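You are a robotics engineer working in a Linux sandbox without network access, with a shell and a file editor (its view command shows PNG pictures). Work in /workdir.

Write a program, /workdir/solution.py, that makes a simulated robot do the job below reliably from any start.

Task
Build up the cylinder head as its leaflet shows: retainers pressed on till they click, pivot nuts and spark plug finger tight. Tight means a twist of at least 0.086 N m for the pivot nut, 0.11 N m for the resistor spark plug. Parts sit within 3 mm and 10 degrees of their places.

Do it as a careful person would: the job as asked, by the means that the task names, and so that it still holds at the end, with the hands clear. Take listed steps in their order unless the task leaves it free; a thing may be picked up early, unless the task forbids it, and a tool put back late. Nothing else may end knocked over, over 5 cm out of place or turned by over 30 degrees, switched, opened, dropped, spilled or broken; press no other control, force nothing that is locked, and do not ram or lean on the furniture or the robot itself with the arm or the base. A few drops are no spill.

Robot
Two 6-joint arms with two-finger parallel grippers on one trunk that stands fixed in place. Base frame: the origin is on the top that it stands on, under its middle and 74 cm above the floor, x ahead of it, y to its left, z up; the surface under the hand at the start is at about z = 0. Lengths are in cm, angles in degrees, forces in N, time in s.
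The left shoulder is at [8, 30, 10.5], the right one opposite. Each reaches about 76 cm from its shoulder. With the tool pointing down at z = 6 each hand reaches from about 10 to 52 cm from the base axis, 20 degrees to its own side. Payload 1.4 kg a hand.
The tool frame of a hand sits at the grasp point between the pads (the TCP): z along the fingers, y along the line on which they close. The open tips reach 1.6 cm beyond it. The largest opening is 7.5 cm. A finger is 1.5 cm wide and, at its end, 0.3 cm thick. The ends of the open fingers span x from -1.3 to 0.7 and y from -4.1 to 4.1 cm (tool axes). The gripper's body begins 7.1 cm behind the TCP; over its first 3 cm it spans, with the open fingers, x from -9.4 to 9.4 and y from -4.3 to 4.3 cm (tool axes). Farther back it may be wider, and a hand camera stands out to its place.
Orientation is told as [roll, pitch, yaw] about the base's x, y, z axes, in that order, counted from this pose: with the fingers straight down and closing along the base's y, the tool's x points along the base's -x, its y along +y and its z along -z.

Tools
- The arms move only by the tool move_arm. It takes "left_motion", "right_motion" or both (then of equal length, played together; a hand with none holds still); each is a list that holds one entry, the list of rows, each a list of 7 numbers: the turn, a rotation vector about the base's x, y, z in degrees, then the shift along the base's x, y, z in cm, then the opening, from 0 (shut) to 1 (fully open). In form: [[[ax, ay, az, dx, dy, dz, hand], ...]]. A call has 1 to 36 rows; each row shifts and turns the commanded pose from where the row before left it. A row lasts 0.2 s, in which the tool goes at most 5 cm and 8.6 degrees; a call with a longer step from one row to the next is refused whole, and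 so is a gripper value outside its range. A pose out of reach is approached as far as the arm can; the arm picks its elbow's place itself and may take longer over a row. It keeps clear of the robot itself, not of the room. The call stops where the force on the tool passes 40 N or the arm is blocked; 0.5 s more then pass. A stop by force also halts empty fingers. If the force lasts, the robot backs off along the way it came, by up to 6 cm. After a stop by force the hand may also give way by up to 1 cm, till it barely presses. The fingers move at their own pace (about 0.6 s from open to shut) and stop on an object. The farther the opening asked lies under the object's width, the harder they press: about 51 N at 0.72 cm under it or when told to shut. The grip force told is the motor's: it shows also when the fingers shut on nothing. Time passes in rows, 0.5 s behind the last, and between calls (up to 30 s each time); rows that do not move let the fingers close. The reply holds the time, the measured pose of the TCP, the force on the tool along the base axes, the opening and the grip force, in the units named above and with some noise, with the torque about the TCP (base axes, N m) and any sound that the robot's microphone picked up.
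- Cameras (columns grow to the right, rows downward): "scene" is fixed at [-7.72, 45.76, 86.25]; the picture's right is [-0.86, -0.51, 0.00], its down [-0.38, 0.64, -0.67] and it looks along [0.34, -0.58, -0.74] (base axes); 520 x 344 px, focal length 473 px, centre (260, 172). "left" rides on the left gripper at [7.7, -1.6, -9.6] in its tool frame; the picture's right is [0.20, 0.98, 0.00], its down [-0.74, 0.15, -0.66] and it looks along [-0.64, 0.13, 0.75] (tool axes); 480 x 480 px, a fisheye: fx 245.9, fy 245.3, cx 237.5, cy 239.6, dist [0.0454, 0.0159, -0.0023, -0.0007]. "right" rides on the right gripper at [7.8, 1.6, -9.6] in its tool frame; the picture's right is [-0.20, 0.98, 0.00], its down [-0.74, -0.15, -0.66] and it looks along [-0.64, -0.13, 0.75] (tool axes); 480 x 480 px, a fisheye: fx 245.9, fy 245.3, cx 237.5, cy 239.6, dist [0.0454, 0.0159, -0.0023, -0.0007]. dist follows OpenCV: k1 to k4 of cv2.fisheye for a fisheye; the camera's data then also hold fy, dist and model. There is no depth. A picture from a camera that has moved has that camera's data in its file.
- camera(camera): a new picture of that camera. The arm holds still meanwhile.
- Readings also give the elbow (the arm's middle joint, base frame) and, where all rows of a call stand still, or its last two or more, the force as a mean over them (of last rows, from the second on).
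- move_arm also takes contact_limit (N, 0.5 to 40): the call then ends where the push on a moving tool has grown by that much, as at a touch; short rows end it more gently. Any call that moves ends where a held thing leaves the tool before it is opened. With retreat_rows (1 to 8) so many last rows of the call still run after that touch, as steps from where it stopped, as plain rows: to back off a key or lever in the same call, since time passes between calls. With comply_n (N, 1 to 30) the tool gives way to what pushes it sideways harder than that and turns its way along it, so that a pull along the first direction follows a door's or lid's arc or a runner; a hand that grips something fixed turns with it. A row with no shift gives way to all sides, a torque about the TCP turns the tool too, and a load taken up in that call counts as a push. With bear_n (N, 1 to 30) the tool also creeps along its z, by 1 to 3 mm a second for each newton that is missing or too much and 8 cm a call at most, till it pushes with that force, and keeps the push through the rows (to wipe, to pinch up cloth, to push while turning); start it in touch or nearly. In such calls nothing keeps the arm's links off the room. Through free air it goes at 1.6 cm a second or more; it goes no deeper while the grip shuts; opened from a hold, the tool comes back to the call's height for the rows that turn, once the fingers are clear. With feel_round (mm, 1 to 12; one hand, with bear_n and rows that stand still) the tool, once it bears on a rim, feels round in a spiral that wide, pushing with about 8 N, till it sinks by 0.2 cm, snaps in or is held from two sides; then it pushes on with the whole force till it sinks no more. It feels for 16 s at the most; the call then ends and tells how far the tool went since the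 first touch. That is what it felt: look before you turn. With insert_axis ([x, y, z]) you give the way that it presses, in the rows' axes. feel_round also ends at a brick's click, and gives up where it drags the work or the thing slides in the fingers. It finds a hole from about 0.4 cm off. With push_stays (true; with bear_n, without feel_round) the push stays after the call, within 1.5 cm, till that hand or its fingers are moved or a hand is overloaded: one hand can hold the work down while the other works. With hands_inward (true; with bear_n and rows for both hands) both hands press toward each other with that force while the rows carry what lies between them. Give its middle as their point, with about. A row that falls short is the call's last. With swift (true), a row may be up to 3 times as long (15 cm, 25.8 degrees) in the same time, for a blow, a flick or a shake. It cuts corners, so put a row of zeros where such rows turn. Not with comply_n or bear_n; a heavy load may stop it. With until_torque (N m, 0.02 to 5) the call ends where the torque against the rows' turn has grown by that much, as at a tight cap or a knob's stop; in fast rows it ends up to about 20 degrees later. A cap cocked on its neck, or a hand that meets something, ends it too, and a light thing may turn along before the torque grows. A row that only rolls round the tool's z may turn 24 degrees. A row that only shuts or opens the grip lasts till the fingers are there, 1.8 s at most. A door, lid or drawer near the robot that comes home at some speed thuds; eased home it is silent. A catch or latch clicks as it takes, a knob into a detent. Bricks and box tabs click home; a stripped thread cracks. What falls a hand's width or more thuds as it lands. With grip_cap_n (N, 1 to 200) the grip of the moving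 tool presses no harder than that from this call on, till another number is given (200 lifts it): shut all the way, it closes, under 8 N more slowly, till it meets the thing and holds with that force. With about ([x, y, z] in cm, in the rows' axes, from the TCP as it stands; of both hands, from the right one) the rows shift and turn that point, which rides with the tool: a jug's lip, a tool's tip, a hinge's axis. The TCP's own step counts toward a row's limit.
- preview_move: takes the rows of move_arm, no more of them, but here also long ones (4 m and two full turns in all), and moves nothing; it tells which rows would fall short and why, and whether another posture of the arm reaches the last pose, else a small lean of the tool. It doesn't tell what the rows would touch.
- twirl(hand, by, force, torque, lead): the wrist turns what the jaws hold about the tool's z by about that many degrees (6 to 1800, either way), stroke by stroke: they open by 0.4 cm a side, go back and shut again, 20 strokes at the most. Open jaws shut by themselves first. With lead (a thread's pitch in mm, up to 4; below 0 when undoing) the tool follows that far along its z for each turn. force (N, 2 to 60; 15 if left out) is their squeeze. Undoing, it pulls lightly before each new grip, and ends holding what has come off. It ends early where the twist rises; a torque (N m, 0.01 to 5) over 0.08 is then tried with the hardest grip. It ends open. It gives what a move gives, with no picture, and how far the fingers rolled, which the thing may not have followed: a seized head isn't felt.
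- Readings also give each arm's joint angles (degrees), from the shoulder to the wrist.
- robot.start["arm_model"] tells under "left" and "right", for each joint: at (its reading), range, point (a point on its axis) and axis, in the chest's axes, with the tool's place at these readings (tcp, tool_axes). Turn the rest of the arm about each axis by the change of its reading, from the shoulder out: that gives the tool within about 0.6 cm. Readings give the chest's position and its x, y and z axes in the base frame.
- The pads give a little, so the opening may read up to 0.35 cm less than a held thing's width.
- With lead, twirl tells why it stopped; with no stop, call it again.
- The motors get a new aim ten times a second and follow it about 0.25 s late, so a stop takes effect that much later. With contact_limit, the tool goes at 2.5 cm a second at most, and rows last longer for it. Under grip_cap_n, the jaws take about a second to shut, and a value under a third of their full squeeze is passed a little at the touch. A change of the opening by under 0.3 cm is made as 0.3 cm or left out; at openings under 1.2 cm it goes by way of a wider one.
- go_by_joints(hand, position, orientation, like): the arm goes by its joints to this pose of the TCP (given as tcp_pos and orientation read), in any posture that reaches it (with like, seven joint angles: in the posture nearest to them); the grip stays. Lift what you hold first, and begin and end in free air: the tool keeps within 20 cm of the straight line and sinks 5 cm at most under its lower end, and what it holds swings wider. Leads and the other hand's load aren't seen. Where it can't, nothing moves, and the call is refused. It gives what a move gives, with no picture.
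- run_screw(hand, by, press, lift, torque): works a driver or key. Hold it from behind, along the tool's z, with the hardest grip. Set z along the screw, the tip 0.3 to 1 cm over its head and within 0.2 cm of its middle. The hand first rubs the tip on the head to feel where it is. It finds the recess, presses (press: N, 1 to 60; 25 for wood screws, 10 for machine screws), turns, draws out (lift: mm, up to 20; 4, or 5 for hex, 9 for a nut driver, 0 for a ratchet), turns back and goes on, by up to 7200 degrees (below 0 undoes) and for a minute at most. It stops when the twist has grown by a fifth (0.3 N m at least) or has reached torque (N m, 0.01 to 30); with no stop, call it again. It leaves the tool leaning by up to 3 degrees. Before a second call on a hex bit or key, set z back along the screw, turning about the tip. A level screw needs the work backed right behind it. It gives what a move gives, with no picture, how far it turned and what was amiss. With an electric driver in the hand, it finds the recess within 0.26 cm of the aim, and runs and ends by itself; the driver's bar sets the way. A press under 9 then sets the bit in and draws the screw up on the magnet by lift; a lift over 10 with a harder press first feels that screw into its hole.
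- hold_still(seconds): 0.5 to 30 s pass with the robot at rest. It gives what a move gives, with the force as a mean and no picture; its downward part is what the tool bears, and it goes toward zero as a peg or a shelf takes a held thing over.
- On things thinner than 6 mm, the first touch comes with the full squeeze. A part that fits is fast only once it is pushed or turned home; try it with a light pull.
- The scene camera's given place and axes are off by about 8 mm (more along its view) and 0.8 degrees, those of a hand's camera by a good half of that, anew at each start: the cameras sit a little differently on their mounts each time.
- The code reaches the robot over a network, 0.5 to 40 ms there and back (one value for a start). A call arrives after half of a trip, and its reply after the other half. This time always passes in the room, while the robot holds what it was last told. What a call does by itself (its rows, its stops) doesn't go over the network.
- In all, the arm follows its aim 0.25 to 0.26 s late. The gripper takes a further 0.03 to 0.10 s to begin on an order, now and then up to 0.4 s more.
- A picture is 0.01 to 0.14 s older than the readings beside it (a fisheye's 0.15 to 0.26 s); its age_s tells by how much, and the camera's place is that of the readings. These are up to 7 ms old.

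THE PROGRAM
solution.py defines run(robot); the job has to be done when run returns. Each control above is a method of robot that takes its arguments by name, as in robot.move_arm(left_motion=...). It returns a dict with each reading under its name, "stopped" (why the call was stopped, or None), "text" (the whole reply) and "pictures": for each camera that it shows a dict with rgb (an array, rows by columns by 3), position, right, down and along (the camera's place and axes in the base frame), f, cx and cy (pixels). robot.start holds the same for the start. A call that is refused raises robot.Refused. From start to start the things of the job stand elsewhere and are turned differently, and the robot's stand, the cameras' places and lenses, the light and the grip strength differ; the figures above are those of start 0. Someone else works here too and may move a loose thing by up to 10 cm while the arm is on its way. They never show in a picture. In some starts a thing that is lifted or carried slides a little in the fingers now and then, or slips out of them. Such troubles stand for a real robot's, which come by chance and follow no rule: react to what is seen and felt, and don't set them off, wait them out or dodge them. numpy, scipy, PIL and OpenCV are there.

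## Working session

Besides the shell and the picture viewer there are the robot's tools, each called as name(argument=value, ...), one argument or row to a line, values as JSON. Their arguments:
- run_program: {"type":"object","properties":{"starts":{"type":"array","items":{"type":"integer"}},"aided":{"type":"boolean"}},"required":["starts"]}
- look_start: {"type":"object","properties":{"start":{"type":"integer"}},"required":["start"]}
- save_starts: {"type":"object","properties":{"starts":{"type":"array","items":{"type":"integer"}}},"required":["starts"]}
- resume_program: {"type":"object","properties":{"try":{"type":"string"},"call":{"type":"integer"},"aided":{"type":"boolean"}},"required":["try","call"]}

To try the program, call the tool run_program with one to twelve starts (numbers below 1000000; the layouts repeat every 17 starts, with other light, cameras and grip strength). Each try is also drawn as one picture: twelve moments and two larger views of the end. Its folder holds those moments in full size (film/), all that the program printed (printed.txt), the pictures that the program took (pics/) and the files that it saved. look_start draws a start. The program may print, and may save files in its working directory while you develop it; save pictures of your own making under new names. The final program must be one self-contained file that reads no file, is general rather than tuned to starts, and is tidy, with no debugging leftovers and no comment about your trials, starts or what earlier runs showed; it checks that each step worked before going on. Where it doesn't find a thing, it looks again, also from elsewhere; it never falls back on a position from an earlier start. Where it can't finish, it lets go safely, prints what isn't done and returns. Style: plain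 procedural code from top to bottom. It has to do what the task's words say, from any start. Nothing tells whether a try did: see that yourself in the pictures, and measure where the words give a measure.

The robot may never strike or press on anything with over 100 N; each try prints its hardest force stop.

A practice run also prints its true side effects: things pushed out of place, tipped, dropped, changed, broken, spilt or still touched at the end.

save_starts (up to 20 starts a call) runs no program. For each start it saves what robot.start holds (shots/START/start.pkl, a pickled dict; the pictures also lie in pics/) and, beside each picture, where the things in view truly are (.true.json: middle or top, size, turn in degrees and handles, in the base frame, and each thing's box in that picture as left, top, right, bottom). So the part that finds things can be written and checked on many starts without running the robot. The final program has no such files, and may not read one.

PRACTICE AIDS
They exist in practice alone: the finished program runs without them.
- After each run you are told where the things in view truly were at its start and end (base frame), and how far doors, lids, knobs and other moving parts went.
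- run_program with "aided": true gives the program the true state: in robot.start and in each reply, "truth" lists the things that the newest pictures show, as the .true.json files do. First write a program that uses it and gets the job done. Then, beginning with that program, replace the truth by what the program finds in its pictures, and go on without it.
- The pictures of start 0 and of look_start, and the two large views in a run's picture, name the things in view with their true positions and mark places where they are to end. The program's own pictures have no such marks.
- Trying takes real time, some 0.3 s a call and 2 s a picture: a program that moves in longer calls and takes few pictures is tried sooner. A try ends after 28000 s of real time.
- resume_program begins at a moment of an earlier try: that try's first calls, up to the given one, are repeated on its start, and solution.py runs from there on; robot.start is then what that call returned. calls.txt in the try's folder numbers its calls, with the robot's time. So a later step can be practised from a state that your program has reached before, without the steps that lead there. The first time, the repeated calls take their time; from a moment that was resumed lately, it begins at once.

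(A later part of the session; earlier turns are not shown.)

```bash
    """Corrects the pose of a part that rests on the table or in the stand. False if it isn't there."""
    camera, form, screens = camera_of(view), thing["shape"], screens_in(view, [thing])
    if "hole" in thing:
        stand = things_of("stand")[0]
        pose, score, _ = search(view, stand["shape"], [inv(camera) @ stand["pose"]], trust_on_table("stand", stand["pose"]),
                                screens_in(view, [stand]), reach)
        if score > 0.4:
            for rod in things_of("rod"):
                rod["pose"] = camera @ pose @ inv(stand["pose"]) @ rod["pose"]
            stand["pose"] = camera @ pose
        pose, score, _ = search(view, form, [inv(camera) @ thing["pose"]], within(0.03, 0.03, 0.005, 1.5, 1.5, 0.1), screens, 0,
                                (8, 5, 3, 2, 1, 0.6))
        thing["pose"] = camera @ pose
        return score > 0.3
    pose, score, _ = search(view, form, [inv(camera) @ thing["pose"]], trust_on_table(thing["kind"], thing["pose"]), screens, reach, gap=1.5)
    metal = metal_in(colours_on_table(view, [thing])[1], PARTS[thing["kind"]]["brass"])
    there = score > 0.4 and metal[silhouette(view, form, pose)].mean() > 0.3
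    if there:
        thing["pose"] = camera @ pose
    return there


def feel_table(hand, thing, grasp):
    """Touches the table beside a part, and corrects the part's pose along the line of sight by the height found."""
    corners = hand_shape(round(width_now(hand), 1))["corners"]
    tool = thing["pose"] @ grasp["reaching"]
    slide(hand, at(z=-carry(tool, corners)[:, 2].min() - 0.7) @ tool, 0.5)
    table = carry(tool_now(hand), corners)[:, 2].min()
    sight = middle_of(thing) - (tool_now(hand) @ ARM[hand]["mount"])[:3, 3]
    if abs(table) < 0.6:
        thing["pose"] = at(*sight * table / sight[2]) @ thing["pose"]
    return abs(table) < 0.6


def reach_for(hand, thing, grasp):
    """Brings the open fingers round a part. False if it isn't where it was thought or they don't get down beside it."""
    planned = thing["pose"] @ grasp["reaching"]
    for height, reach in ((2, 25), (2, 6), (0, 4), (None, 4)):
        if not see_on_table(look(hand), thing, reach):
            thing["missed"] = True
            return False
        tool = thing["pose"] @ grasp["reaching"]
        moved = to_step(inv(planned) @ tool)
        if norm(moved[:3]) > 1.5 or norm(moved[3:]) > 8:
            return False
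        if reach == 6:
            settle(hand, at(z=height) @ tool, tolerance=0.12)
            if grasp["fits"] and "hole" not in thing:
                if not feel_table(hand, thing, grasp):
                    return False
            else:
                slide(hand, at(z=1) @ tool, 0.5)
        elif height is not None:
            slide(hand, at(z=height) @ tool, 0.5 if height == 0 else 1)
    return norm((inv(tool_now(hand)) @ tool)[:3, 3]) < 0.6


def pick(hand, thing, number):
    """Takes a part with the grasp of this number and lifts it. False if the hand is left empty."""
    arm, grasps = ARM[hand], grasps_of(thing["kind"])
    grasp = grasps[number % len(grasps)]
    opening, lift = opening_for(grasp["width"]), LIFT + ("hole" in thing)
    thing["barred"].append(number)
    park(other_than(hand))
    if not travel(hand, at(z=LIFT) @ thing["pose"] @ grasp["reaching"], opening):
        return False
    if reach_for(hand, thing, grasp):
        set_grip(hand, 0, 4, grip_cap_n=PARTS[thing["kind"]]["force"])
        if abs(width_now(hand) + 0.12 - grasp["width"]) < 0.35:
            tool, nominal = tool_now(hand), inv(grasp["holding"])
            offset = (inv(tool) @ thing["pose"] - inv(grasp["reaching"]))[:3, 3]
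            thing.update(in_hand=at(*offset * [1, 0, 1]) @ nominal, width=grasp["width"], barred=[])
            thing.pop("hole", None)
            arm["held"] = thing
            rise(hand, lift)
            return True
        set_grip(hand, opening, 2)
    slide(hand, at(z=max(0, (at(z=LIFT) @ thing["pose"] @ grasp["reaching"] - tool_now(hand))[2, 3])) @ tool_now(hand))
    return False


def let_go(hand, height):
    """Opens the fingers and lifts them away."""
    thing = ARM[hand]["held"]
    set_grip(hand, opening_for(thing["width"]), 2)
    ARM[hand]["held"] = None
    rise(hand, height)


def set_down(hand, pose):
    """Sets the held part down on the table at a pose. False if the hand doesn't get there with it."""
    thing = ARM[hand]["held"]
    park(other_than(hand))
    if not travel(hand, at(z=LIFT) @ pose @ inv(thing["in_hand"])) or not holds(hand):
        return False
    slide(hand, at(z=-0.5) @ pose @ inv(thing["in_hand"]), 0.5)
    thing["pose"] = at(*(place_of(thing) - pose)[:2, 3]) @ pose
    let_go(hand, LIFT)
    thing["missed"] = not see_on_table(look(hand), thing, 15)
    return True


def empty_hand(hand):
    """Sets down what a hand still holds. A part that it has lost is taken off the list; gives where that was."""
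    thing, place = ARM[hand]["held"], tool_now(hand)[:3, 3]
    if holds(hand):
        poses = open_places(thing)
        tools = poses @ inv(thing["in_hand"])
        costs = np.where(above_table(tools, thing["width"]), strain(hand, tools, (0, LIFT)), np.inf)
        for number in np.argsort(costs)[:6]:
            if costs[number] < np.inf and holds(hand) and set_down(hand, poses[number]):
                break
    if ARM[hand]["held"] and not holds(hand):
        place, ARM[hand]["held"] = tool_now(hand)[:3, 3], None
        forget(thing)
        set_grip(hand, opening_for(thing["width"]), 8)
    return place


def make_room(thing):
    """Moves the nearest loose part that can be moved away from a part that can't be taken. False if there is none."""
    for other in sorted(loose_things(), key=lambda other: norm(middle_of(other) - middle_of(thing))):
        if other is not thing and norm(middle_of(other) - middle_of(thing)) < 12:
            _, hand, number, pose = choose_move(other, None)
            if hand:
                if pick(hand, other, number):
                    set_down(hand, pose)
                    empty_hand(hand)
                return True
    return False


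def fetch(kind, place):
    """Gets a part of a kind into a hand that can fit it at a place. Gives that hand, or None."""
    for _ in range(12):
        for thing in [thing for thing in loose_things() if thing.get("missed")]:
            forget(thing)
            JOB["last seen"] = middle_of(thing)
        spare = [thing for thing in things_of(kind) if "on_head" not in thing]
        if not spare:
            survey([kind], JOB["last seen"])
            spare = [thing for thing in things_of(kind) if "on_head" not in thing]
        if not spare:
            return None
        (_, hand, number, pose), thing = min(((choose_move(thing, place), thing) for thing in spare), key=lambda plan: plan[0][0])
        if hand is None:
            if not thing["barred"] and not make_room(thing):
                return None
            thing["barred"] = []
        elif pick(hand, thing, number):
            if pose is None and holds(hand):
                return hand
            if holds(hand):
                set_down(hand, pose)
            JOB["last seen"] = empty_hand(hand)
    return None
EOF
cat > src/h_fit.py <<'EOF'


# ---------------------------------------------------------------- fitting parts on the head

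def watch(hand, depth):
    """Sets the other hand's camera to look from the side at the held part, which is to go down by depth."""
    other, thing = other_than(hand), ARM[hand]["held"]
    target = place_of(thing)[:3, 3] - [0, 0, 1]
    sight, room = unit(target - (tool_now(hand) @ ARM[hand]["mount"])[:3, 3]), room_for(other, drops=(-3, 0, depth / 2, depth))
    postures = viewpoints(other, target, 17, 30, 8000, (0, 65))
    rays = target - (true_pose(other, postures) @ ARM[other]["mount"])[:, :3, 3]
    merits = norm(np.cross(sight, unit(rays)), axis=1) ** 2 / norm(rays, axis=1) * (abs(unit(rays)[:, 2] + 0.5) < 0.25)
    offers = []
    for merit, posture in sorted(zip(merits, postures), key=lambda offer: -offer[0])[:150]:
        if merit > 0 and len(offers) < 30 and gap_at(other, posture, room, FULL_OPENING) > 2:
            view = view_from(other, posture)
            back, screens = inv(camera_of(view)), screens_in(view, [thing, *things_of("head")])
            shares = [shown_share(view, seen["shape"], back @ place_of(seen), screens) for seen in (thing, *things_of("head"))]
            offers.append((merit * shares[0] * shares[1], posture))
    for _, posture in sorted(offers, key=lambda offer: -offer[0])[:4]:
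        if travel(other, true_pose(other, posture), FULL_OPENING) and see_head(look(other), 8, learn=True):
            return True
    return False


def locate(hand, watched):
    """The held part's pose on the head, from its own hand's camera and from the other one if that watches."""
    arm, thing, own = ARM[hand], ARM[hand]["held"], look(hand)
    see_head(own, 4)
    others, guess, screens = [], inv(arm["mount"]) @ thing["in_hand"], screens_in(own, [thing])
    if watched:
        side = look(other_than(hand))
        link = inv(camera_of(side)) @ ARM[side["hand"]]["head"] @ inv(arm["head"]) @ camera_of(own)
        others = [(side, link, screens_in(side, [thing]))]
    trust = trust_in(at(z=-1) @ thing["in_hand"], 0.2, 0.1, 0.2 if watched else 0.02, 1, 3, 1)
    pose, score, _ = fit(own, thing["shape"], guess, trust, screens, (5, 3, 2, 1, 0.6), gap=1.5, others=others)
    if score > 0.4:
        thing["in_hand"] = arm["mount"] @ pose
    return inv(arm["head"]) @ place_of(thing)


def tool_for(hand, seat, height):
    """The tool's pose that has the held part straight over its seat at a height."""
    return ARM[hand]["head"] @ at(z=height - seat[2, 3]) @ seat @ inv(ARM[hand]["held"]["in_hand"])


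def align(hand, seat, height, watched):
    """Brings the held part straight over its seat at a height."""
    for _ in range(3):
        seen = locate(hand, watched)
        if norm((seen - seat)[:2, 3]) < 0.08 and abs(seen[2, 3] - height) < 0.3 and norm(seen[:2, 2]) < 0.03:
            return
        settle(hand, tool_for(hand, seat, height), ARM[hand]["held"]["in_hand"][:3, 3], 0.07)


def wiggle(hand, radius):
    """Circles the commanded pose round where it is."""
    command, steps = ARM[hand]["command"], np.linspace(0, 1, 33)
    radii = 0.3 + (radius - 0.3) * steps
    commands = [*(at(radii * np.cos(6 * np.pi * steps), radii * np.sin(6 * np.pi * steps)) @ command), command, command]
    send(hand, commands, [ARM[hand]["grip"]] * len(commands))


def pass_gate(hand, seat, gate, below, watched):
    """Gets the held part, which may catch at the height of gate, down to the height below."""
    def passed():
        seen = locate(hand, watched)
        return holds(hand) and seen[2, 3] < below and norm((seen - seat)[:2, 3]) < 0.45

    for attempt in range(6):
        if attempt:
            slide(hand, at(z=gate + 0.5 - (inv(ARM[hand]["head"]) @ place_of(ARM[hand]["held"]))[2, 3]) @ tool_now(hand), 0.5)
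            align(hand, seat, gate + 0.5, watched)
        slide(hand, tool_for(hand, seat, min(gate - 0.9, below - 0.6)), 0.35)
        if passed():
            return True
        if not holds(hand):
            break
        wiggle(hand, 0.7 + 0.1 * attempt)
        if passed():
            return True
    return False


def insert(hand, place):
    """Lowers the held part onto its seat and lets it go. False, with the part lifted off again, if it doesn't get there."""
    arm, thing = ARM[hand], ARM[hand]["held"]
    part, seats = PARTS[thing["kind"]], seats_at(thing["kind"], place)
    hover, room = part["gates"][0] + 0.55, room_for(hand, drops=())
    tools, rises = head_pose() @ seats @ inv(thing["in_hand"]), (0, hover - part["seat"] + 1)
    costs = [cost + crowding(hand, tool, rises, room, opening_for(thing["width"]), False) if cost < np.inf else cost
             for cost, tool in zip(strain(hand, tools, rises), tools)]
    seat, arm["head"] = seats[np.argmin(costs)], head_pose()
    if not travel(hand, tool_for(hand, seat, hover + 1)) or not holds(hand):
        return False
    see_head(look(hand), 8, learn=True)
    watched = watch(hand, hover - part["seat"] + 1)
    align(hand, seat, hover, watched)
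    gates = [(gate, gate - 0.3) for gate in part["gates"][:-1]] + [(part["gates"][-1], min(part["gates"][-1] - 0.22, part["seat"] + 0.3))]
    if all(holds(hand) and pass_gate(hand, seat, gate, below, watched) for gate, below in gates):
        thing["on_head"] = at(z=-2.8) @ seat if thing["kind"] == "rod" else seat
        let_go(hand, max(hover - part["seat"], 2.5))
        return True
    slide(hand, at(z=hover + 1 - (inv(arm["head"]) @ place_of(thing))[2, 3]) @ tool_now(hand), 0.5)
    return False


def press(hand, place):
    """Presses a retainer home with the fingertips on both sides of the valve's stem. True once it clicks."""
    arm, turn = ARM[hand], inv(ARM[hand]["head"]) @ tool_now(hand)
    turn[:3, 3] = 0
    corners = hand_shape(1.1)["corners"]
    heights = carry(turn, corners)[:, 2]
    tip, clicks = corners[heights < heights.min() + 0.1].mean(axis=0) * [1, 0, 1], JOB["clicks"]

    def tips_at(height):
        return arm["head"] @ at(*place, height) @ turn @ at(*-tip)

    for _ in range(6):
        slide(hand, tips_at(13), grip=1.15 / FULL_OPENING)
        see_head(look(hand), 4)
        settle(hand, tips_at(13), tip, 0.06)
        slide(hand, tips_at(11.8), 0.4)
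        start, joints = read_joints(hand, arm["command"]), joints_now(hand)
        lever = carry(read_pose(hand, joints + 0.01 * np.eye(6)), [tip])[:, 0, 2] - carry(read_pose(hand, joints), [tip])[0, 2]
        for force in (5, 10, 15, 20, 25, 30, 34, 38):
            command = read_pose(hand, start - force * np.degrees(lever) / STIFFNESS)
            if not send(hand, between(arm["command"], command, 4), [arm["grip"]] * 4) or JOB["clicks"] > clicks:
                break
        send(hand, between(arm["command"], read_pose(hand, start), 8), [arm["grip"]] * 8)
        slide(hand, tips_at(15.5))
        if JOB["clicks"] > clicks:
            return True
    return False


def choose_turn(thing):
    """The hand, its lean, and the yaws from which and by which it can turn a hexagon, stroke by stroke."""
    part, yaws, offers = PARTS[thing["kind"]], np.arange(180, -180, -10), []
    opening, drop = opening_for(thing["width"]), part["seat"] - part["tight"]
    for hand, lean in product(HANDS, range(5, 41, 5)):
        tools, room = place_of(thing) @ at(z=part["hexagon"] - drop), room_for(hand, [thing], drops=())
        tools = at(*tools[:3, 3]) @ downward(yaws + JOB["state"][38], lean) @ at(z=-1.15)
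        costs = np.array([cost + crowding(hand, tool, (0, drop), room, opening) if cost < np.inf else cost
                          for cost, tool in zip(strain(hand, tools, (0, drop + 2)), tools)])
        for first, span in product(range(len(yaws)), (60, 120)):
            offers.append((np.roll(costs, -first)[:span // 10 + 1].max() + 2 * (span < 120), hand, lean, yaws[first], span))
    return min(offers)


def tighten(thing):
    """Screws a nut or the plug down till the pads are forced apart by its corners. True once it is tight."""
    part, (cost, hand, lean, first, span) = PARTS[thing["kind"]], choose_turn(thing)
    arm, opening, height = ARM[hand], opening_for(thing["width"]), part["seat"] - 0.05

    def tool_at(yaw, height):
        return arm["head"] @ at(*thing["on_head"][:2, 3], height + part["hexagon"]) @ downward(yaw, lean) @ at(z=-1.15)

    clear, arm["head"] = thing["shape"]["corners"][:, 2].max() - part["hexagon"] + 1.5, head_pose()
    park(other_than(hand))
    if cost == np.inf or not travel(hand, tool_at(first, height + clear), opening):
        return False
    see_head(look(hand), 8, learn=True)
    settle(hand, tool_at(first, height + 1))
    slide(hand, tool_at(first, height), 0.5)
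    widths, tight = [], False
    for _ in range(10 * 360 // span):
        set_grip(hand, 0, 3, grip_cap_n=part["force"])
        for yaws in np.split(first - np.linspace(0, span, 19)[1:], 3):
            height = max(height - PITCH * span / 1080, part["tight"])
            follow(hand, joints_for(hand, tool_at(yaws, height - 0.3)))
            widths.append(width_now(hand))
            lag = to_step(tool_now(hand) @ inv(tool_at(yaws[-1], height)))[5]
            tight = widths[-1] > np.median(widths) + 0.1 and (lag > 1.3 or JOB["reply"][hand + "_wrist_torque"][2] > 0.15)
            if tight:
                break
        set_grip(hand, opening, 1)
        if tight:
            break
        follow(hand, joints_for(hand, tool_at(np.arange(first - span + 7.5, first + 1, 7.5), height)))
    rise(hand, clear)
    thing["on_head"] = at(z=part["tight"] - part["seat"]) @ thing["on_head"]
    return tight


def fit_part(kind, place):
    """One step of the leaflet. True once it is done."""
    for _ in range(4):
        hand = fetch(kind, place)
        if hand is None:
            return False
        thing = ARM[hand]["held"]
        if insert(hand, place):
            return press(hand, place) if kind == "retainer" else tighten(thing) if "tight" in PARTS[kind] else True
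        JOB["last seen"] = empty_hand(hand)
    return False


def run(robot):
    steps = [(kind, place) for kind, part in PARTS.items() for place in part["places"]]
    begin(robot)
    views = find_head()
    if views and find_stand(views):
        JOB["last seen"] = head_pose()[:3, 3]
        survey(PARTS, JOB["last seen"], views)
        while steps and fit_part(*steps[0]):
            steps.pop(0)
    for hand in HANDS:
        empty_hand(hand)
        park(hand)
    if steps:
        print("Not done:", ", ".join(PARTS[kind]["name"] for kind, _ in steps))
EOF
python3 - <<'EOF'
def sub(f,a,b,n=1):
    s=open(f).read(); assert a in s,(f,a); open(f,'w').write(s.replace(a,b,n))
sub('/workdir/src/d_move.py','FULL_OPENING = 7.5\n','STIFFNESS = np.array([1.4, 1.4, 1.4, 0.17, 0.17, 0.17])  # N m a degree\nFULL_OPENING = 7.5\n')
sub('/workdir/src/b_shapes.py','ROD_LENGTH = 11.5\n','ROD_LENGTH = 11.5\nPITCH = 0.125\n')
sub('/workdir/src/b_shapes.py','STUD_TOP = 13.94','STUD_TOP = 13.94')
sub('/workdir/src/d_move.py','def gap_at(hand, joints, room, width):\n    """The gap between the room and the arm with its load, up to 3 cm."""','def gap_at(hand, joints, room, width, loaded=True):\n    """The gap between the room and the arm, with its load or without, up to 3 cm."""')
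sub('/workdir/src/d_move.py','    for form, offset in forms_in_hand(hand, width):\n        near = room','    for form, offset in forms_in_hand(hand, width)[:2 + loaded]:\n        near = room')
sub('/workdir/src/f_plan.py','gap_at(hand, joints, room, width) for','gap_at(hand, joints, room, width, False) for')
sub('/workdir/src/h_fit.py','opening_for(thing["width"]), False)','opening_for(thing["width"]))')
EOF
./build.sh; python3 -c "import core"; wc core.py
```

```text
 1634  9983 81978 core.py
```

```bash
cd /workdir && ls && wc -l src/*.py && cat build.sh pr.sh && cat src/a_base.py src/b_shapes.py
```

```text
__pycache__
ba.py
ba_fing.pkl
ba_fing.py
ba_head.pkl
ba_head.py
ba_parts.py
bb.py
build.sh
cal1.pkl
cal1.py
cal2.py
ck
core.py
dev.py
dv.py
dv_old.py
kin.py
models.py
mont.py
pics
pr.sh
pv.py
runs
sfm0.pkl
sfm0.py
shots
show.py
solution.py
src
src_old
start0
sv.py
t1.py
t10.py
t11.py
t12.py
t13.py
t14.py
t15.py
t16.py
t17.py
t2.py
t3.py
t4.py
t5.py
t6.py
t7.py
t8.py
t9.py
t_plan.py
v
vis.py
zoom.py
  183 src/a_base.py
  184 src/b_shapes.py
  266 src/c_see.py
  189 src/d_move.py
  163 src/e_find.py
  164 src/e_survey.py
  107 src/f_plan.py
  166 src/g_handle.py
  212 src/h_fit.py
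 1634 total
#!/bin/bash
cd /workdir && cat src/[a-z]_*.py > core.py
#!/bin/bash
# pr.sh RUN from-pattern
sed -n "/${2:-.}/,\$p" /workdir/runs/$1/printed.txt | sed -E 's/np.float64//g; s/([0-9]\.[0-9]{2})[0-9]+/\1/g; s/  +/ /g' | cut -c1-${3:-190}
"""Builds up the cylinder head as its leaflet shows.

Lengths are in cm and angles in degrees. A pose is a 4 x 4 matrix.
"""
from functools import lru_cache
from itertools import product

import cv2
import numpy as np
from numpy.linalg import inv, norm
from scipy.spatial import ConvexHull, cKDTree

HANDS = ("left", "right")
JOB = {}
ARM = {}
THINGS = []


# ---------------------------------------------------------------- poses

def at(x=0.0, y=0.0, z=0.0):
    pose = np.tile(np.eye(4), np.broadcast(x, y, z).shape + (1, 1))
    pose[..., 0, 3], pose[..., 1, 3], pose[..., 2, 3] = x, y, z
    return pose


def about(axis, angle):
    i, j = (axis + 1) % 3, (axis + 2) % 3
    cos, sin = np.cos(np.radians(angle)), np.sin(np.radians(angle))
    pose = np.tile(np.eye(4), np.shape(angle) + (1, 1))
    pose[..., i, i], pose[..., i, j], pose[..., j, i], pose[..., j, j] = cos, -sin, sin, cos
    return pose


def rx(angle):
    return about(0, angle)


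def ry(angle):
    return about(1, angle)


def rz(angle):
    return about(2, angle)


def from_step(step):
    """The pose of a shift and a rotation vector."""
    pose = at(*step[:3])
    pose[:3, :3] = cv2.Rodrigues(np.radians(step[3:]))[0]
    return pose


def to_step(pose):
    return np.r_[pose[:3, 3], np.degrees(cv2.Rodrigues(pose[:3, :3].copy())[0][:, 0])]


def from_axes(position, axes):
    u, _, v = np.linalg.svd(np.array(axes, float).T)
    pose = at(*position)
    pose[:3, :3] = u @ v
    return pose


def carry(pose, points):
    return np.asarray(points) @ pose[..., :3, :3].swapaxes(-1, -2) + pose[..., None, :3, 3]


def unit(vectors):
    return vectors / (norm(vectors, axis=-1, keepdims=True) + 1e-12)


def between(start, end, count):
    """Poses along the straight way from start (left out) to end."""
    step = to_step(inv(start) @ end)
    return np.array([start @ from_step(step * k / count) for k in range(1, count + 1)])


def downward(yaw, lean=0.0):
    """Fingers down and leaning away from the camera's side by lean, the whole turned by yaw."""
    return rz(yaw) @ ry(180 - np.asarray(lean))


# ---------------------------------------------------------------- the arms' geometry

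def learn_arm(hand, start):
    """Reduces the arm's model to a base, three links in a plane and a wrist."""
    model, used = start["arm_model"][hand], [0, 1, 3, 4, 5, 6]
    chest = np.array(start["chest position"])
    points, axes = np.array(model["point"])[used] + chest, unit(np.array(model["axis"])[used])
    tool = from_axes(model["tcp"] + chest, model["tool_axes"])
    wrist = points[4] + axes[4] * np.linalg.lstsq(np.c_[axes[4], -axes[5]], points[5] - points[4], rcond=None)[0][0]
    outward = unit(np.array([axes[1, 1], -axes[1, 0]]))
    plane = np.array([[(p[:2] - points[0, :2]) @ outward, p[2]] for p in (*points[1:4], wrist)])
    arm = ARM[hand] = dict(base=points[0, :2], shoulder=plane[0], links=norm(np.diff(plane, axis=0), axis=1),
                           tip=at(*carry(inv(tool), [wrist])[0] * -1), grip=1.0, held=None)
    sign = np.sign([axes[0, 2], 1, 1, 1, axes[4] @ np.r_[outward, 0], axes[5] @ tool[:3, 2]])
    limits = read_joints(hand, tool)[:, None] + sign[:, None] * (np.array(model["range"]) - np.c_[model["at"]])[used]
    arm["limits"] = np.sort(limits, axis=1)


def read_pose(hand, joints):
    """The tool's pose as the robot reckons it from its joints."""
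    arm, joints = ARM[hand], np.asarray(joints)
    slopes = np.cumsum(joints[..., 1:4], axis=-1)
    out = arm["shoulder"][0] + np.sin(np.radians(slopes)) @ arm["links"]
    up = arm["shoulder"][1] + np.cos(np.radians(slopes)) @ arm["links"]
    return (at(*arm["base"]) @ rz(joints[..., 0]) @ at(out, 0, up) @ ry(slopes[..., 2])
            @ rx(-joints[..., 4]) @ rz(joints[..., 5]) @ arm["tip"])


def read_joints(hand, pose):
    """The inverse of read_pose; not a number where the pose is too far."""
    arm = ARM[hand]
    wrist = at(*-arm["base"]) @ pose @ inv(arm["tip"])
    yaw = np.arctan2(wrist[..., 1, 3], wrist[..., 0, 3])
    wrist = rz(-np.degrees(yaw)) @ wrist
    slope = np.arctan2(wrist[..., 0, 2], wrist[..., 2, 2]) % (2 * np.pi)
    level = ry(-np.degrees(slope)) @ wrist
    upper, fore, last = arm["links"]
    out = wrist[..., 0, 3] - last * np.sin(slope) - arm["shoulder"][0]
    up = wrist[..., 2, 3] - last * np.cos(slope) - arm["shoulder"][1]
    cos = (out ** 2 + up ** 2 - upper ** 2 - fore ** 2) / (2 * upper * fore)
    elbow = np.arccos(np.where(abs(cos) < 1, cos, np.nan))
    shoulder = np.arctan2(out, up) - np.arctan2(fore * np.sin(elbow), upper + fore * np.cos(elbow))
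    return np.degrees(np.stack([yaw, shoulder, elbow, slope - shoulder - elbow, np.arcsin(wrist[..., 1, 2].clip(-1, 1)),
                                np.arctan2(-level[..., 0, 1], level[..., 0, 0])], axis=-1))


def errors_of(hand, state):
    """An arm's joint offsets, base error and tool error in the calibration's state."""
    own = state[18 * HANDS.index(hand):]
    base = at(*ARM[hand]["base"])
    return own[:6], base @ from_step(own[6:12]) @ inv(base), from_step(own[12:18])


def true_pose(hand, joints, state=None):
    offsets, base, tool = errors_of(hand, JOB["state"] if state is None else state)
    return base @ read_pose(hand, joints + offsets) @ tool


def joints_for(hand, pose):
    offsets, base, tool = errors_of(hand, JOB["state"])
    return read_joints(hand, inv(base) @ pose @ inv(tool)) - offsets


def leeway(hand, joints):
    """How far the joints are from the nearest of their limits."""
    limits = ARM[hand]["limits"]
    return np.nan_to_num(np.minimum(joints - limits[:, 0], limits[:, 1] - joints).min(axis=-1), nan=-99)


def other_than(hand):
    return HANDS[hand == "left"]


def joints_now(hand):
    roll, pitch, yaw = JOB["reply"][hand + "_orientation"]
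    return read_joints(hand, at(*JOB["reply"][hand + "_tcp_pos"]) @ rz(yaw) @ ry(pitch) @ rx(roll) @ ry(180))


def tool_now(hand):
    return true_pose(hand, joints_now(hand))


def width_now(hand):
    return JOB["reply"][hand + "_grip_width"]


def head_pose(state=None):
    x, y, yaw = (JOB["state"] if state is None else state)[36:]
    return at(x, y) @ rz(yaw)


def calibrate(misfit, weight):
    """Takes one more measurement into the estimate of both arms' errors and the head's place."""
    before, state = JOB["state"], JOB["state"].copy()
    for _ in range(3):
        now = misfit(state)
        slope = np.array([misfit(state + 1e-3 * e) - now for e in np.eye(len(state))]).T * 1e3
        known = JOB["known"] + slope.T @ weight @ slope
        state = state - np.linalg.solve(known, slope.T @ weight @ now + JOB["known"] @ (state - before))
    JOB.update(state=state, known=known)


# ---------------------------------------------------------------- shapes

UNSEEN, ANY, DARK, GREY, STEEL, BRASS = range(6)
DECK = 8.42
STUD_TOP = 13.94
SIDES = (-2.1, 2.1)
VALVE_X, ROD_X, PLUG_X = -2.5, 2.0, -7.2
ROD_LENGTH = 11.5
PITCH = 0.125
ROD_HOLES = (-2.2, 2.2)
MOUNT = {
    "left": from_axes([7.8, -1.6, -9.65], [[0.203, 0.979, 0], [-0.738, 0.153, -0.657], [-0.643, 0.133, 0.754]]),
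    "right": from_axes([7.8, 1.6, -9.65], [[-0.203, 0.979, 0], [-0.738, -0.153, -0.657], [-0.643, -0.133, 0.754]]),
}


def ring(radius, z, x=0.0, y=0.0, corners=20):
    angle = np.arange(corners) * 2 * np.pi / corners
    return np.c_[x + radius * np.cos(angle), y + radius * np.sin(angle), np.full(corners, z)]


def drum(radius, low, high, x=0.0, y=0.0, corners=20):
    return np.r_[ring(radius, low, x, y, corners), ring(radius, high, x, y, corners)]


def block(x0, x1, y0, y1, z0, z1):
    return np.array([[x, y, z] for x in (x0, x1) for y in (y0, y1) for z in (z0, z1)], float)


def rounded(x0, x1, half, radius, z):
    centres = [(x1 - radius, half - radius), (x0 + radius, half - radius),
               (x0 + radius, radius - half), (x1 - radius, radius - half)]
    return np.concatenate([np.roll(ring(radius, z, x, y, 24), -6 * k, axis=0)[:7] for k, (x, y) in enumerate(centres)])


def shape(solids, loops=()):
    """Convex solids (corners, look of the outline, look of the creases) and flat loops (corners, look)."""
    ends, normals, looks, owners, planes = [], [], [], [], []
    for owner, (corners, outline, crease) in enumerate(solids):
        hull = ConvexHull(corners)
        for i, neighbours in enumerate(hull.neighbors):
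            for k, j in enumerate(neighbours):
                bend = hull.equations[i, :3] @ hull.equations[j, :3]
                if j > i and bend < 0.99999:
                    ends.append(corners[np.delete(hull.simplices[i], k)])
                    normals.append(hull.equations[[i, j], :3])
                    looks.append([outline, crease if bend < 0.75 else UNSEEN])
                    owners.append(owner)
        planes.append(hull.equations[np.unique(hull.equations.round(5), axis=0, return_index=True)[1]])
    for corners, look in loops:
        normal = unit(np.cross(corners[1] - corners[0], corners[len(corners) // 2] - corners[0]))
        for pair in zip(corners, np.roll(corners, -1, axis=0)):
            ends.append(pair)
            normals.append([normal, normal])
            looks.append([UNSEEN, look])
            owners.append(-1)
    dots = np.concatenate([np.linspace(a, b, int(norm(b - a) / 0.5) + 2) for a, b in ends])
    middle = (dots.min(axis=0) + dots.max(axis=0)) / 2
    return dict(ends=np.array(ends), normals=np.array(normals), looks=np.array(looks), owners=np.array(owners),
                planes=np.concatenate(planes), firsts=np.cumsum([0] + [len(p) for p in planes[:-1]]),
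                outlines=np.array([solid[1] for solid in solids]), corners=np.concatenate([s[0] for s in solids]),
                dots=dots[np.unique((dots / 0.45).round(), axis=0, return_index=True)[1]],
                splits=np.cumsum([len(solid[0]) for solid in solids[:-1]], dtype=int),
                middle=middle, radius=norm(dots - middle, axis=1).max())


def head_shape():
    """Origin on the table between the studs, x toward the holes for the push rods."""
    top = rounded(-8.8, 4.4, 5.5, 1.4, DECK)
    solids = [(np.r_[top, top - [0, 0, 0.25]], UNSEEN, UNSEEN),
              (np.r_[rounded(-8.7, 4.3, 5.4, 1.4, DECK - 0.1), rounded(-8.7, 4.3, 5.4, 1.4, 2.4)], UNSEEN, UNSEEN),
              (block(-9.15, 5.1, -6.55, 6.55, 0, 1), GREY, UNSEEN)]
    loops = [(top, GREY), (ring(0.71, DECK, PLUG_X), DARK), (ring(1.3, DECK, PLUG_X, corners=28), ANY),
             (rounded(-4.19, 3.46, 4.18, 1, DECK + 0.45), ANY)]
    for y in SIDES:
        solids += [(drum(0.58, DECK, 12.29, 0, y), DARK, UNSEEN), (drum(0.415, 12.29, STUD_TOP, 0, y), DARK, UNSEEN),
                   (drum(0.745, DECK, 9.09, VALVE_X, y), ANY, UNSEEN), (drum(0.3, DECK, 10.5, VALVE_X, y), ANY, UNSEEN),
                   (drum(0.26, 10.5, 12.31, VALVE_X, y), ANY, UNSEEN)]
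        loops.append((ring(0.418, DECK, ROD_X, y), DARK))
    return shape(solids, loops)


def guide_shape():
    """Origin between the holes for the studs, x toward the channel."""
    solids = [(block(-0.96, 0.965, -3.31, 3.31, 0, 0.21), BRASS, UNSEEN),
              (block(0.965, 3.035, -3.31, 3.31, 1.36, 1.61), BRASS, ANY),
              (block(0.965, 1.165, -3.31, 3.31, 0, 1.36), BRASS, UNSEEN),
              (block(2.835, 3.035, -3.31, 3.31, 0, 1.36), BRASS, UNSEEN)]
    return shape(solids, [(ring(0.64, 0.21, 0, y), ANY) for y in SIDES] + [(ring(0.376, 1.61, ROD_X, y), DARK) for y in SIDES])


def rocker_shape():
    """Origin under the hole, x toward the dome for the push rod."""
    half = np.r_[ring(0.88, 0, ROD_X, corners=16)[:5], [[-1.2, 0.92, 0], [-3.06, 0.62, 0]]]
    plate = np.r_[half, half * [1, -1, 1]]
    wall = np.array([[x, y, z] for y in (0.78, 0.9)
                     for x, z in ((-1.09, 0.76), (-1.09, 1.38), (-0.72, 1.69), (0.76, 1.69), (2.01, 1.07), (2.01, 0.76))])
    lug = block(-2.95, -1.92, 0.38, 0.62, 0, 0.49)
    solids = [np.r_[plate + [0, 0, 0.49], plate + [0, 0, 0.76]], wall, wall * [1, -1, 1], lug, lug * [1, -1, 1],
              np.r_[ring(0.57, 0.76, ROD_X), ring(0.43, 1.04, ROD_X), ring(0.17, 1.19, ROD_X)], drum(0.66, 0.1, 0.49, ROD_X)]
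    pad = block(-3.03, -2.03, -0.45, 0.45, 0.79, 0.79)[[0, 4, 6, 2]]
    return shape([(corners, STEEL, UNSEEN) for corners in solids], [(ring(0.43, 0.76), DARK), (pad, ANY)])


def rod_shape():
    end = np.r_[ring(0.1, 0.02, corners=12), ring(0.23, 0.1, corners=12), ring(0.3, 0.3, corners=12)]
    return shape([(np.r_[end, [0, 0, ROD_LENGTH] - end], ANY, UNSEEN)])


def leaflet_shape():
    """An easel of card; x points away from the reader."""
    corners = np.array([[x, y, z] for y in (-21.15, 21.15) for x, z in ((-9.62, 0.08), (5.2, 26.45), (9.6, 0))])
    form = shape([(corners, UNSEEN, UNSEEN)], [(corners[[0, 1, 4, 3]], GREY)])
    front = np.linspace(np.linspace(corners[0], corners[1], 20), np.linspace(corners[3], corners[4], 20), 29)
    return dict(form, dots=np.r_[form["dots"], front.reshape(-1, 3)])


SHAPES = {
    "head": head_shape(),
    "leaflet": leaflet_shape(),
    "shoulder": shape([(block(-3.6, 3.6, -10, 10, 0, 0.8), UNSEEN, UNSEEN), (drum(5.2, 0, 14), UNSEEN, UNSEEN)]),
    "mast": shape([(drum(5.4, 0, 3.5), UNSEEN, UNSEEN), (drum(3.2, 0, 50, corners=12), UNSEEN, UNSEEN)]),
    "link": shape([(block(-4.5, 4.5, -4.5, 4.5, -4, 30), UNSEEN, UNSEEN)]),
    "stand": shape([(block(-1.6, 1.6, -8.4, 4.05, 0, 2.6), ANY, ANY), (block(-1.58, 1.58, -9.55, 5.2, 0, 0.1), ANY, UNSEEN)],
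                   [(ring(0.37, 2.6, 0, y), DARK) for y in ROD_HOLES] + [(ring(0.7, 2.6, 0, -6.6), DARK)]),
    "guide": guide_shape(),
    "rocker": rocker_shape(),
    "rod": rod_shape(),
    "spring": shape([(drum(1.02, 0.05, 2.95), GREY, UNSEEN)]),
    "retainer": shape([(np.r_[drum(1.09, 0.54, 0.84), drum(1.03, 0.48, 0.9)], BRASS, UNSEEN), (drum(0.68, 0, 0.5), BRASS, UNSEEN)],
                      [(ring(0.35, 0.9), ANY)]),
    "nut": shape([(carry(rz(30), drum(0.866, 1.16, 2.36, corners=6)), BRASS, ANY),
                  (np.r_[ring(0.57, 0), drum(0.665, 0.3, 1.16)], BRASS, UNSEEN)],
                 [(ring(0.425, 0)[::-1], DARK), (ring(0.425, 2.36), DARK)]),
    "plug": shape([(drum(0.69, 0, 1.19), DARK, UNSEEN), (drum(1.015, 1.19, 1.95), ANY, UNSEEN),
                   (drum(1.03, 1.95, 3.05), UNSEEN, UNSEEN), (np.r_[ring(0.65, 3.05), ring(0.59, 6.38)], GREY, UNSEEN),
                   (drum(0.23, 6.38, 7.3), ANY, UNSEEN)]),
}


@lru_cache(128)
def hand_shape(width):
    """The gripper in the tool's frame at an opening, with its camera."""
    def section(z, front, back, inner, outer, outer_back):
        return np.array([[front, inner, z], [front, outer, z], [back, inner, z], [back, outer_back, z]])

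    tip, middle = section(1.455, 0.603, -0.575, 0.008, 0.289, 0.289), section(-0.943, 0.561, -2.654, 0.069, 0.707, 0.5)
    root = section(-5.1, 0.632, -6.469, 0.36, 2.339, 1.5)
    finger = [(np.r_[tip, middle], DARK), (np.r_[middle, root], DARK), (block(-6, 0.9, 0.1, 2.6, -7.4, -4.8), UNSEEN)]
    solids = [((corners + [0, width / 2, 0]) * [1, side, 1], look, UNSEEN) for side in (1, -1) for corners, look in finger]
    return shape(solids + [(block(-9.4, 0.6, -4.6, 4.6, -10, -6.6), UNSEEN, UNSEEN),
                           (drum(2.833, -17, -9.8, -4.4, corners=40), DARK, UNSEEN)])


# ---------------------------------------------------------------- the parts and their places

ALONG, ACROSS, ROUND = (0, 180), (90, 270), np.arange(0, 360, 15)

# rests: how a part lies on the table. grips: where the pads meet it in its first rest, the tool's turns, the width
# and how far the pads' point lies beyond the tool's; the first grip is the one to fit it with. gates: the heights at
# which it may catch on its way down. seat: the height at which it is let go.
PARTS = {
    "guide": dict(name="push rod guide", brass=True, places=[(0, 0)], turns=[0], rests=[at()], force=35,
                  grips=[((1.9, 0, 1), ALONG, 6.62, 0.9)] + [((2, y, 1.1), ACROSS, 2.1, 0.9) for y in (-2.2, 0, 2.2)],
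                  gates=(13.95, 12.35), seat=8.45),
    "spring": dict(name="valve spring", brass=False, places=[(VALVE_X, y) for y in SIDES], turns=ROUND, rests=[at()], force=20,
                   grips=[((0, 0, 2.1), ROUND, 2.1, 0.9)], gates=(12.3, 9.1), seat=8.45),
    "retainer": dict(name="spring retainer", brass=True, places=[(VALVE_X, y) for y in SIDES], turns=ROUND, rests=[at()], force=35,
                     grips=[((0, 0, 0.7), ROUND, 2.2, 1.15)], gates=(12.3,), seat=11.2),
    "rod": dict(name="push rod", brass=False, places=[(ROD_X, y) for y in SIDES], turns=ROUND, rests=[], force=35,
                grips=[((0, 0, 10.6), ROUND, 0.6, 0.9)], gates=(10.05, 8.42), seat=3.8),
    "rocker": dict(name="rocker arm", brass=False, places=[(0, y) for y in SIDES], turns=[0], rests=[at()], force=35,
                   grips=[((0.2, 0, 1.1), ALONG, 1.94, 0.9), ((1.7, 0, 0.75), ALONG, 1.8, 0.9),
                          ((-1.5, 0, 0.7), ALONG, 1.8, 0.9), ((-0.1, 0, 0.7), ACROSS, 5.95, 0.9)],
                   gates=(13.8,), seat=12.1),
    "nut": dict(name="pivot nut", brass=True, places=[(0, y) for y in SIDES], turns=ROUND, rests=[at(z=0.75) @ ry(90)], force=35,
                grips=[((1.75, 0, 0.75), ALONG, 1.73, 1.15), ((1.18, 0, 0.75), ACROSS, 2.36, 1.15)],
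                gates=(13.95,), seat=13.5, hexagon=1.85, tight=12.8),
    "plug": dict(name="spark plug", brass=False, places=[(PLUG_X, 0)], turns=ROUND, rests=[at(z=0.97) @ ry(90)], force=35,
                 grips=[((2.5, 0, 0.97), ALONG, 2.17, 1.0), ((4.4, 0, 0.97), ALONG, 1.3, 1.0)],
                 gates=(8.42,), seat=7.8, hexagon=2.6, tight=7.3),
}
```

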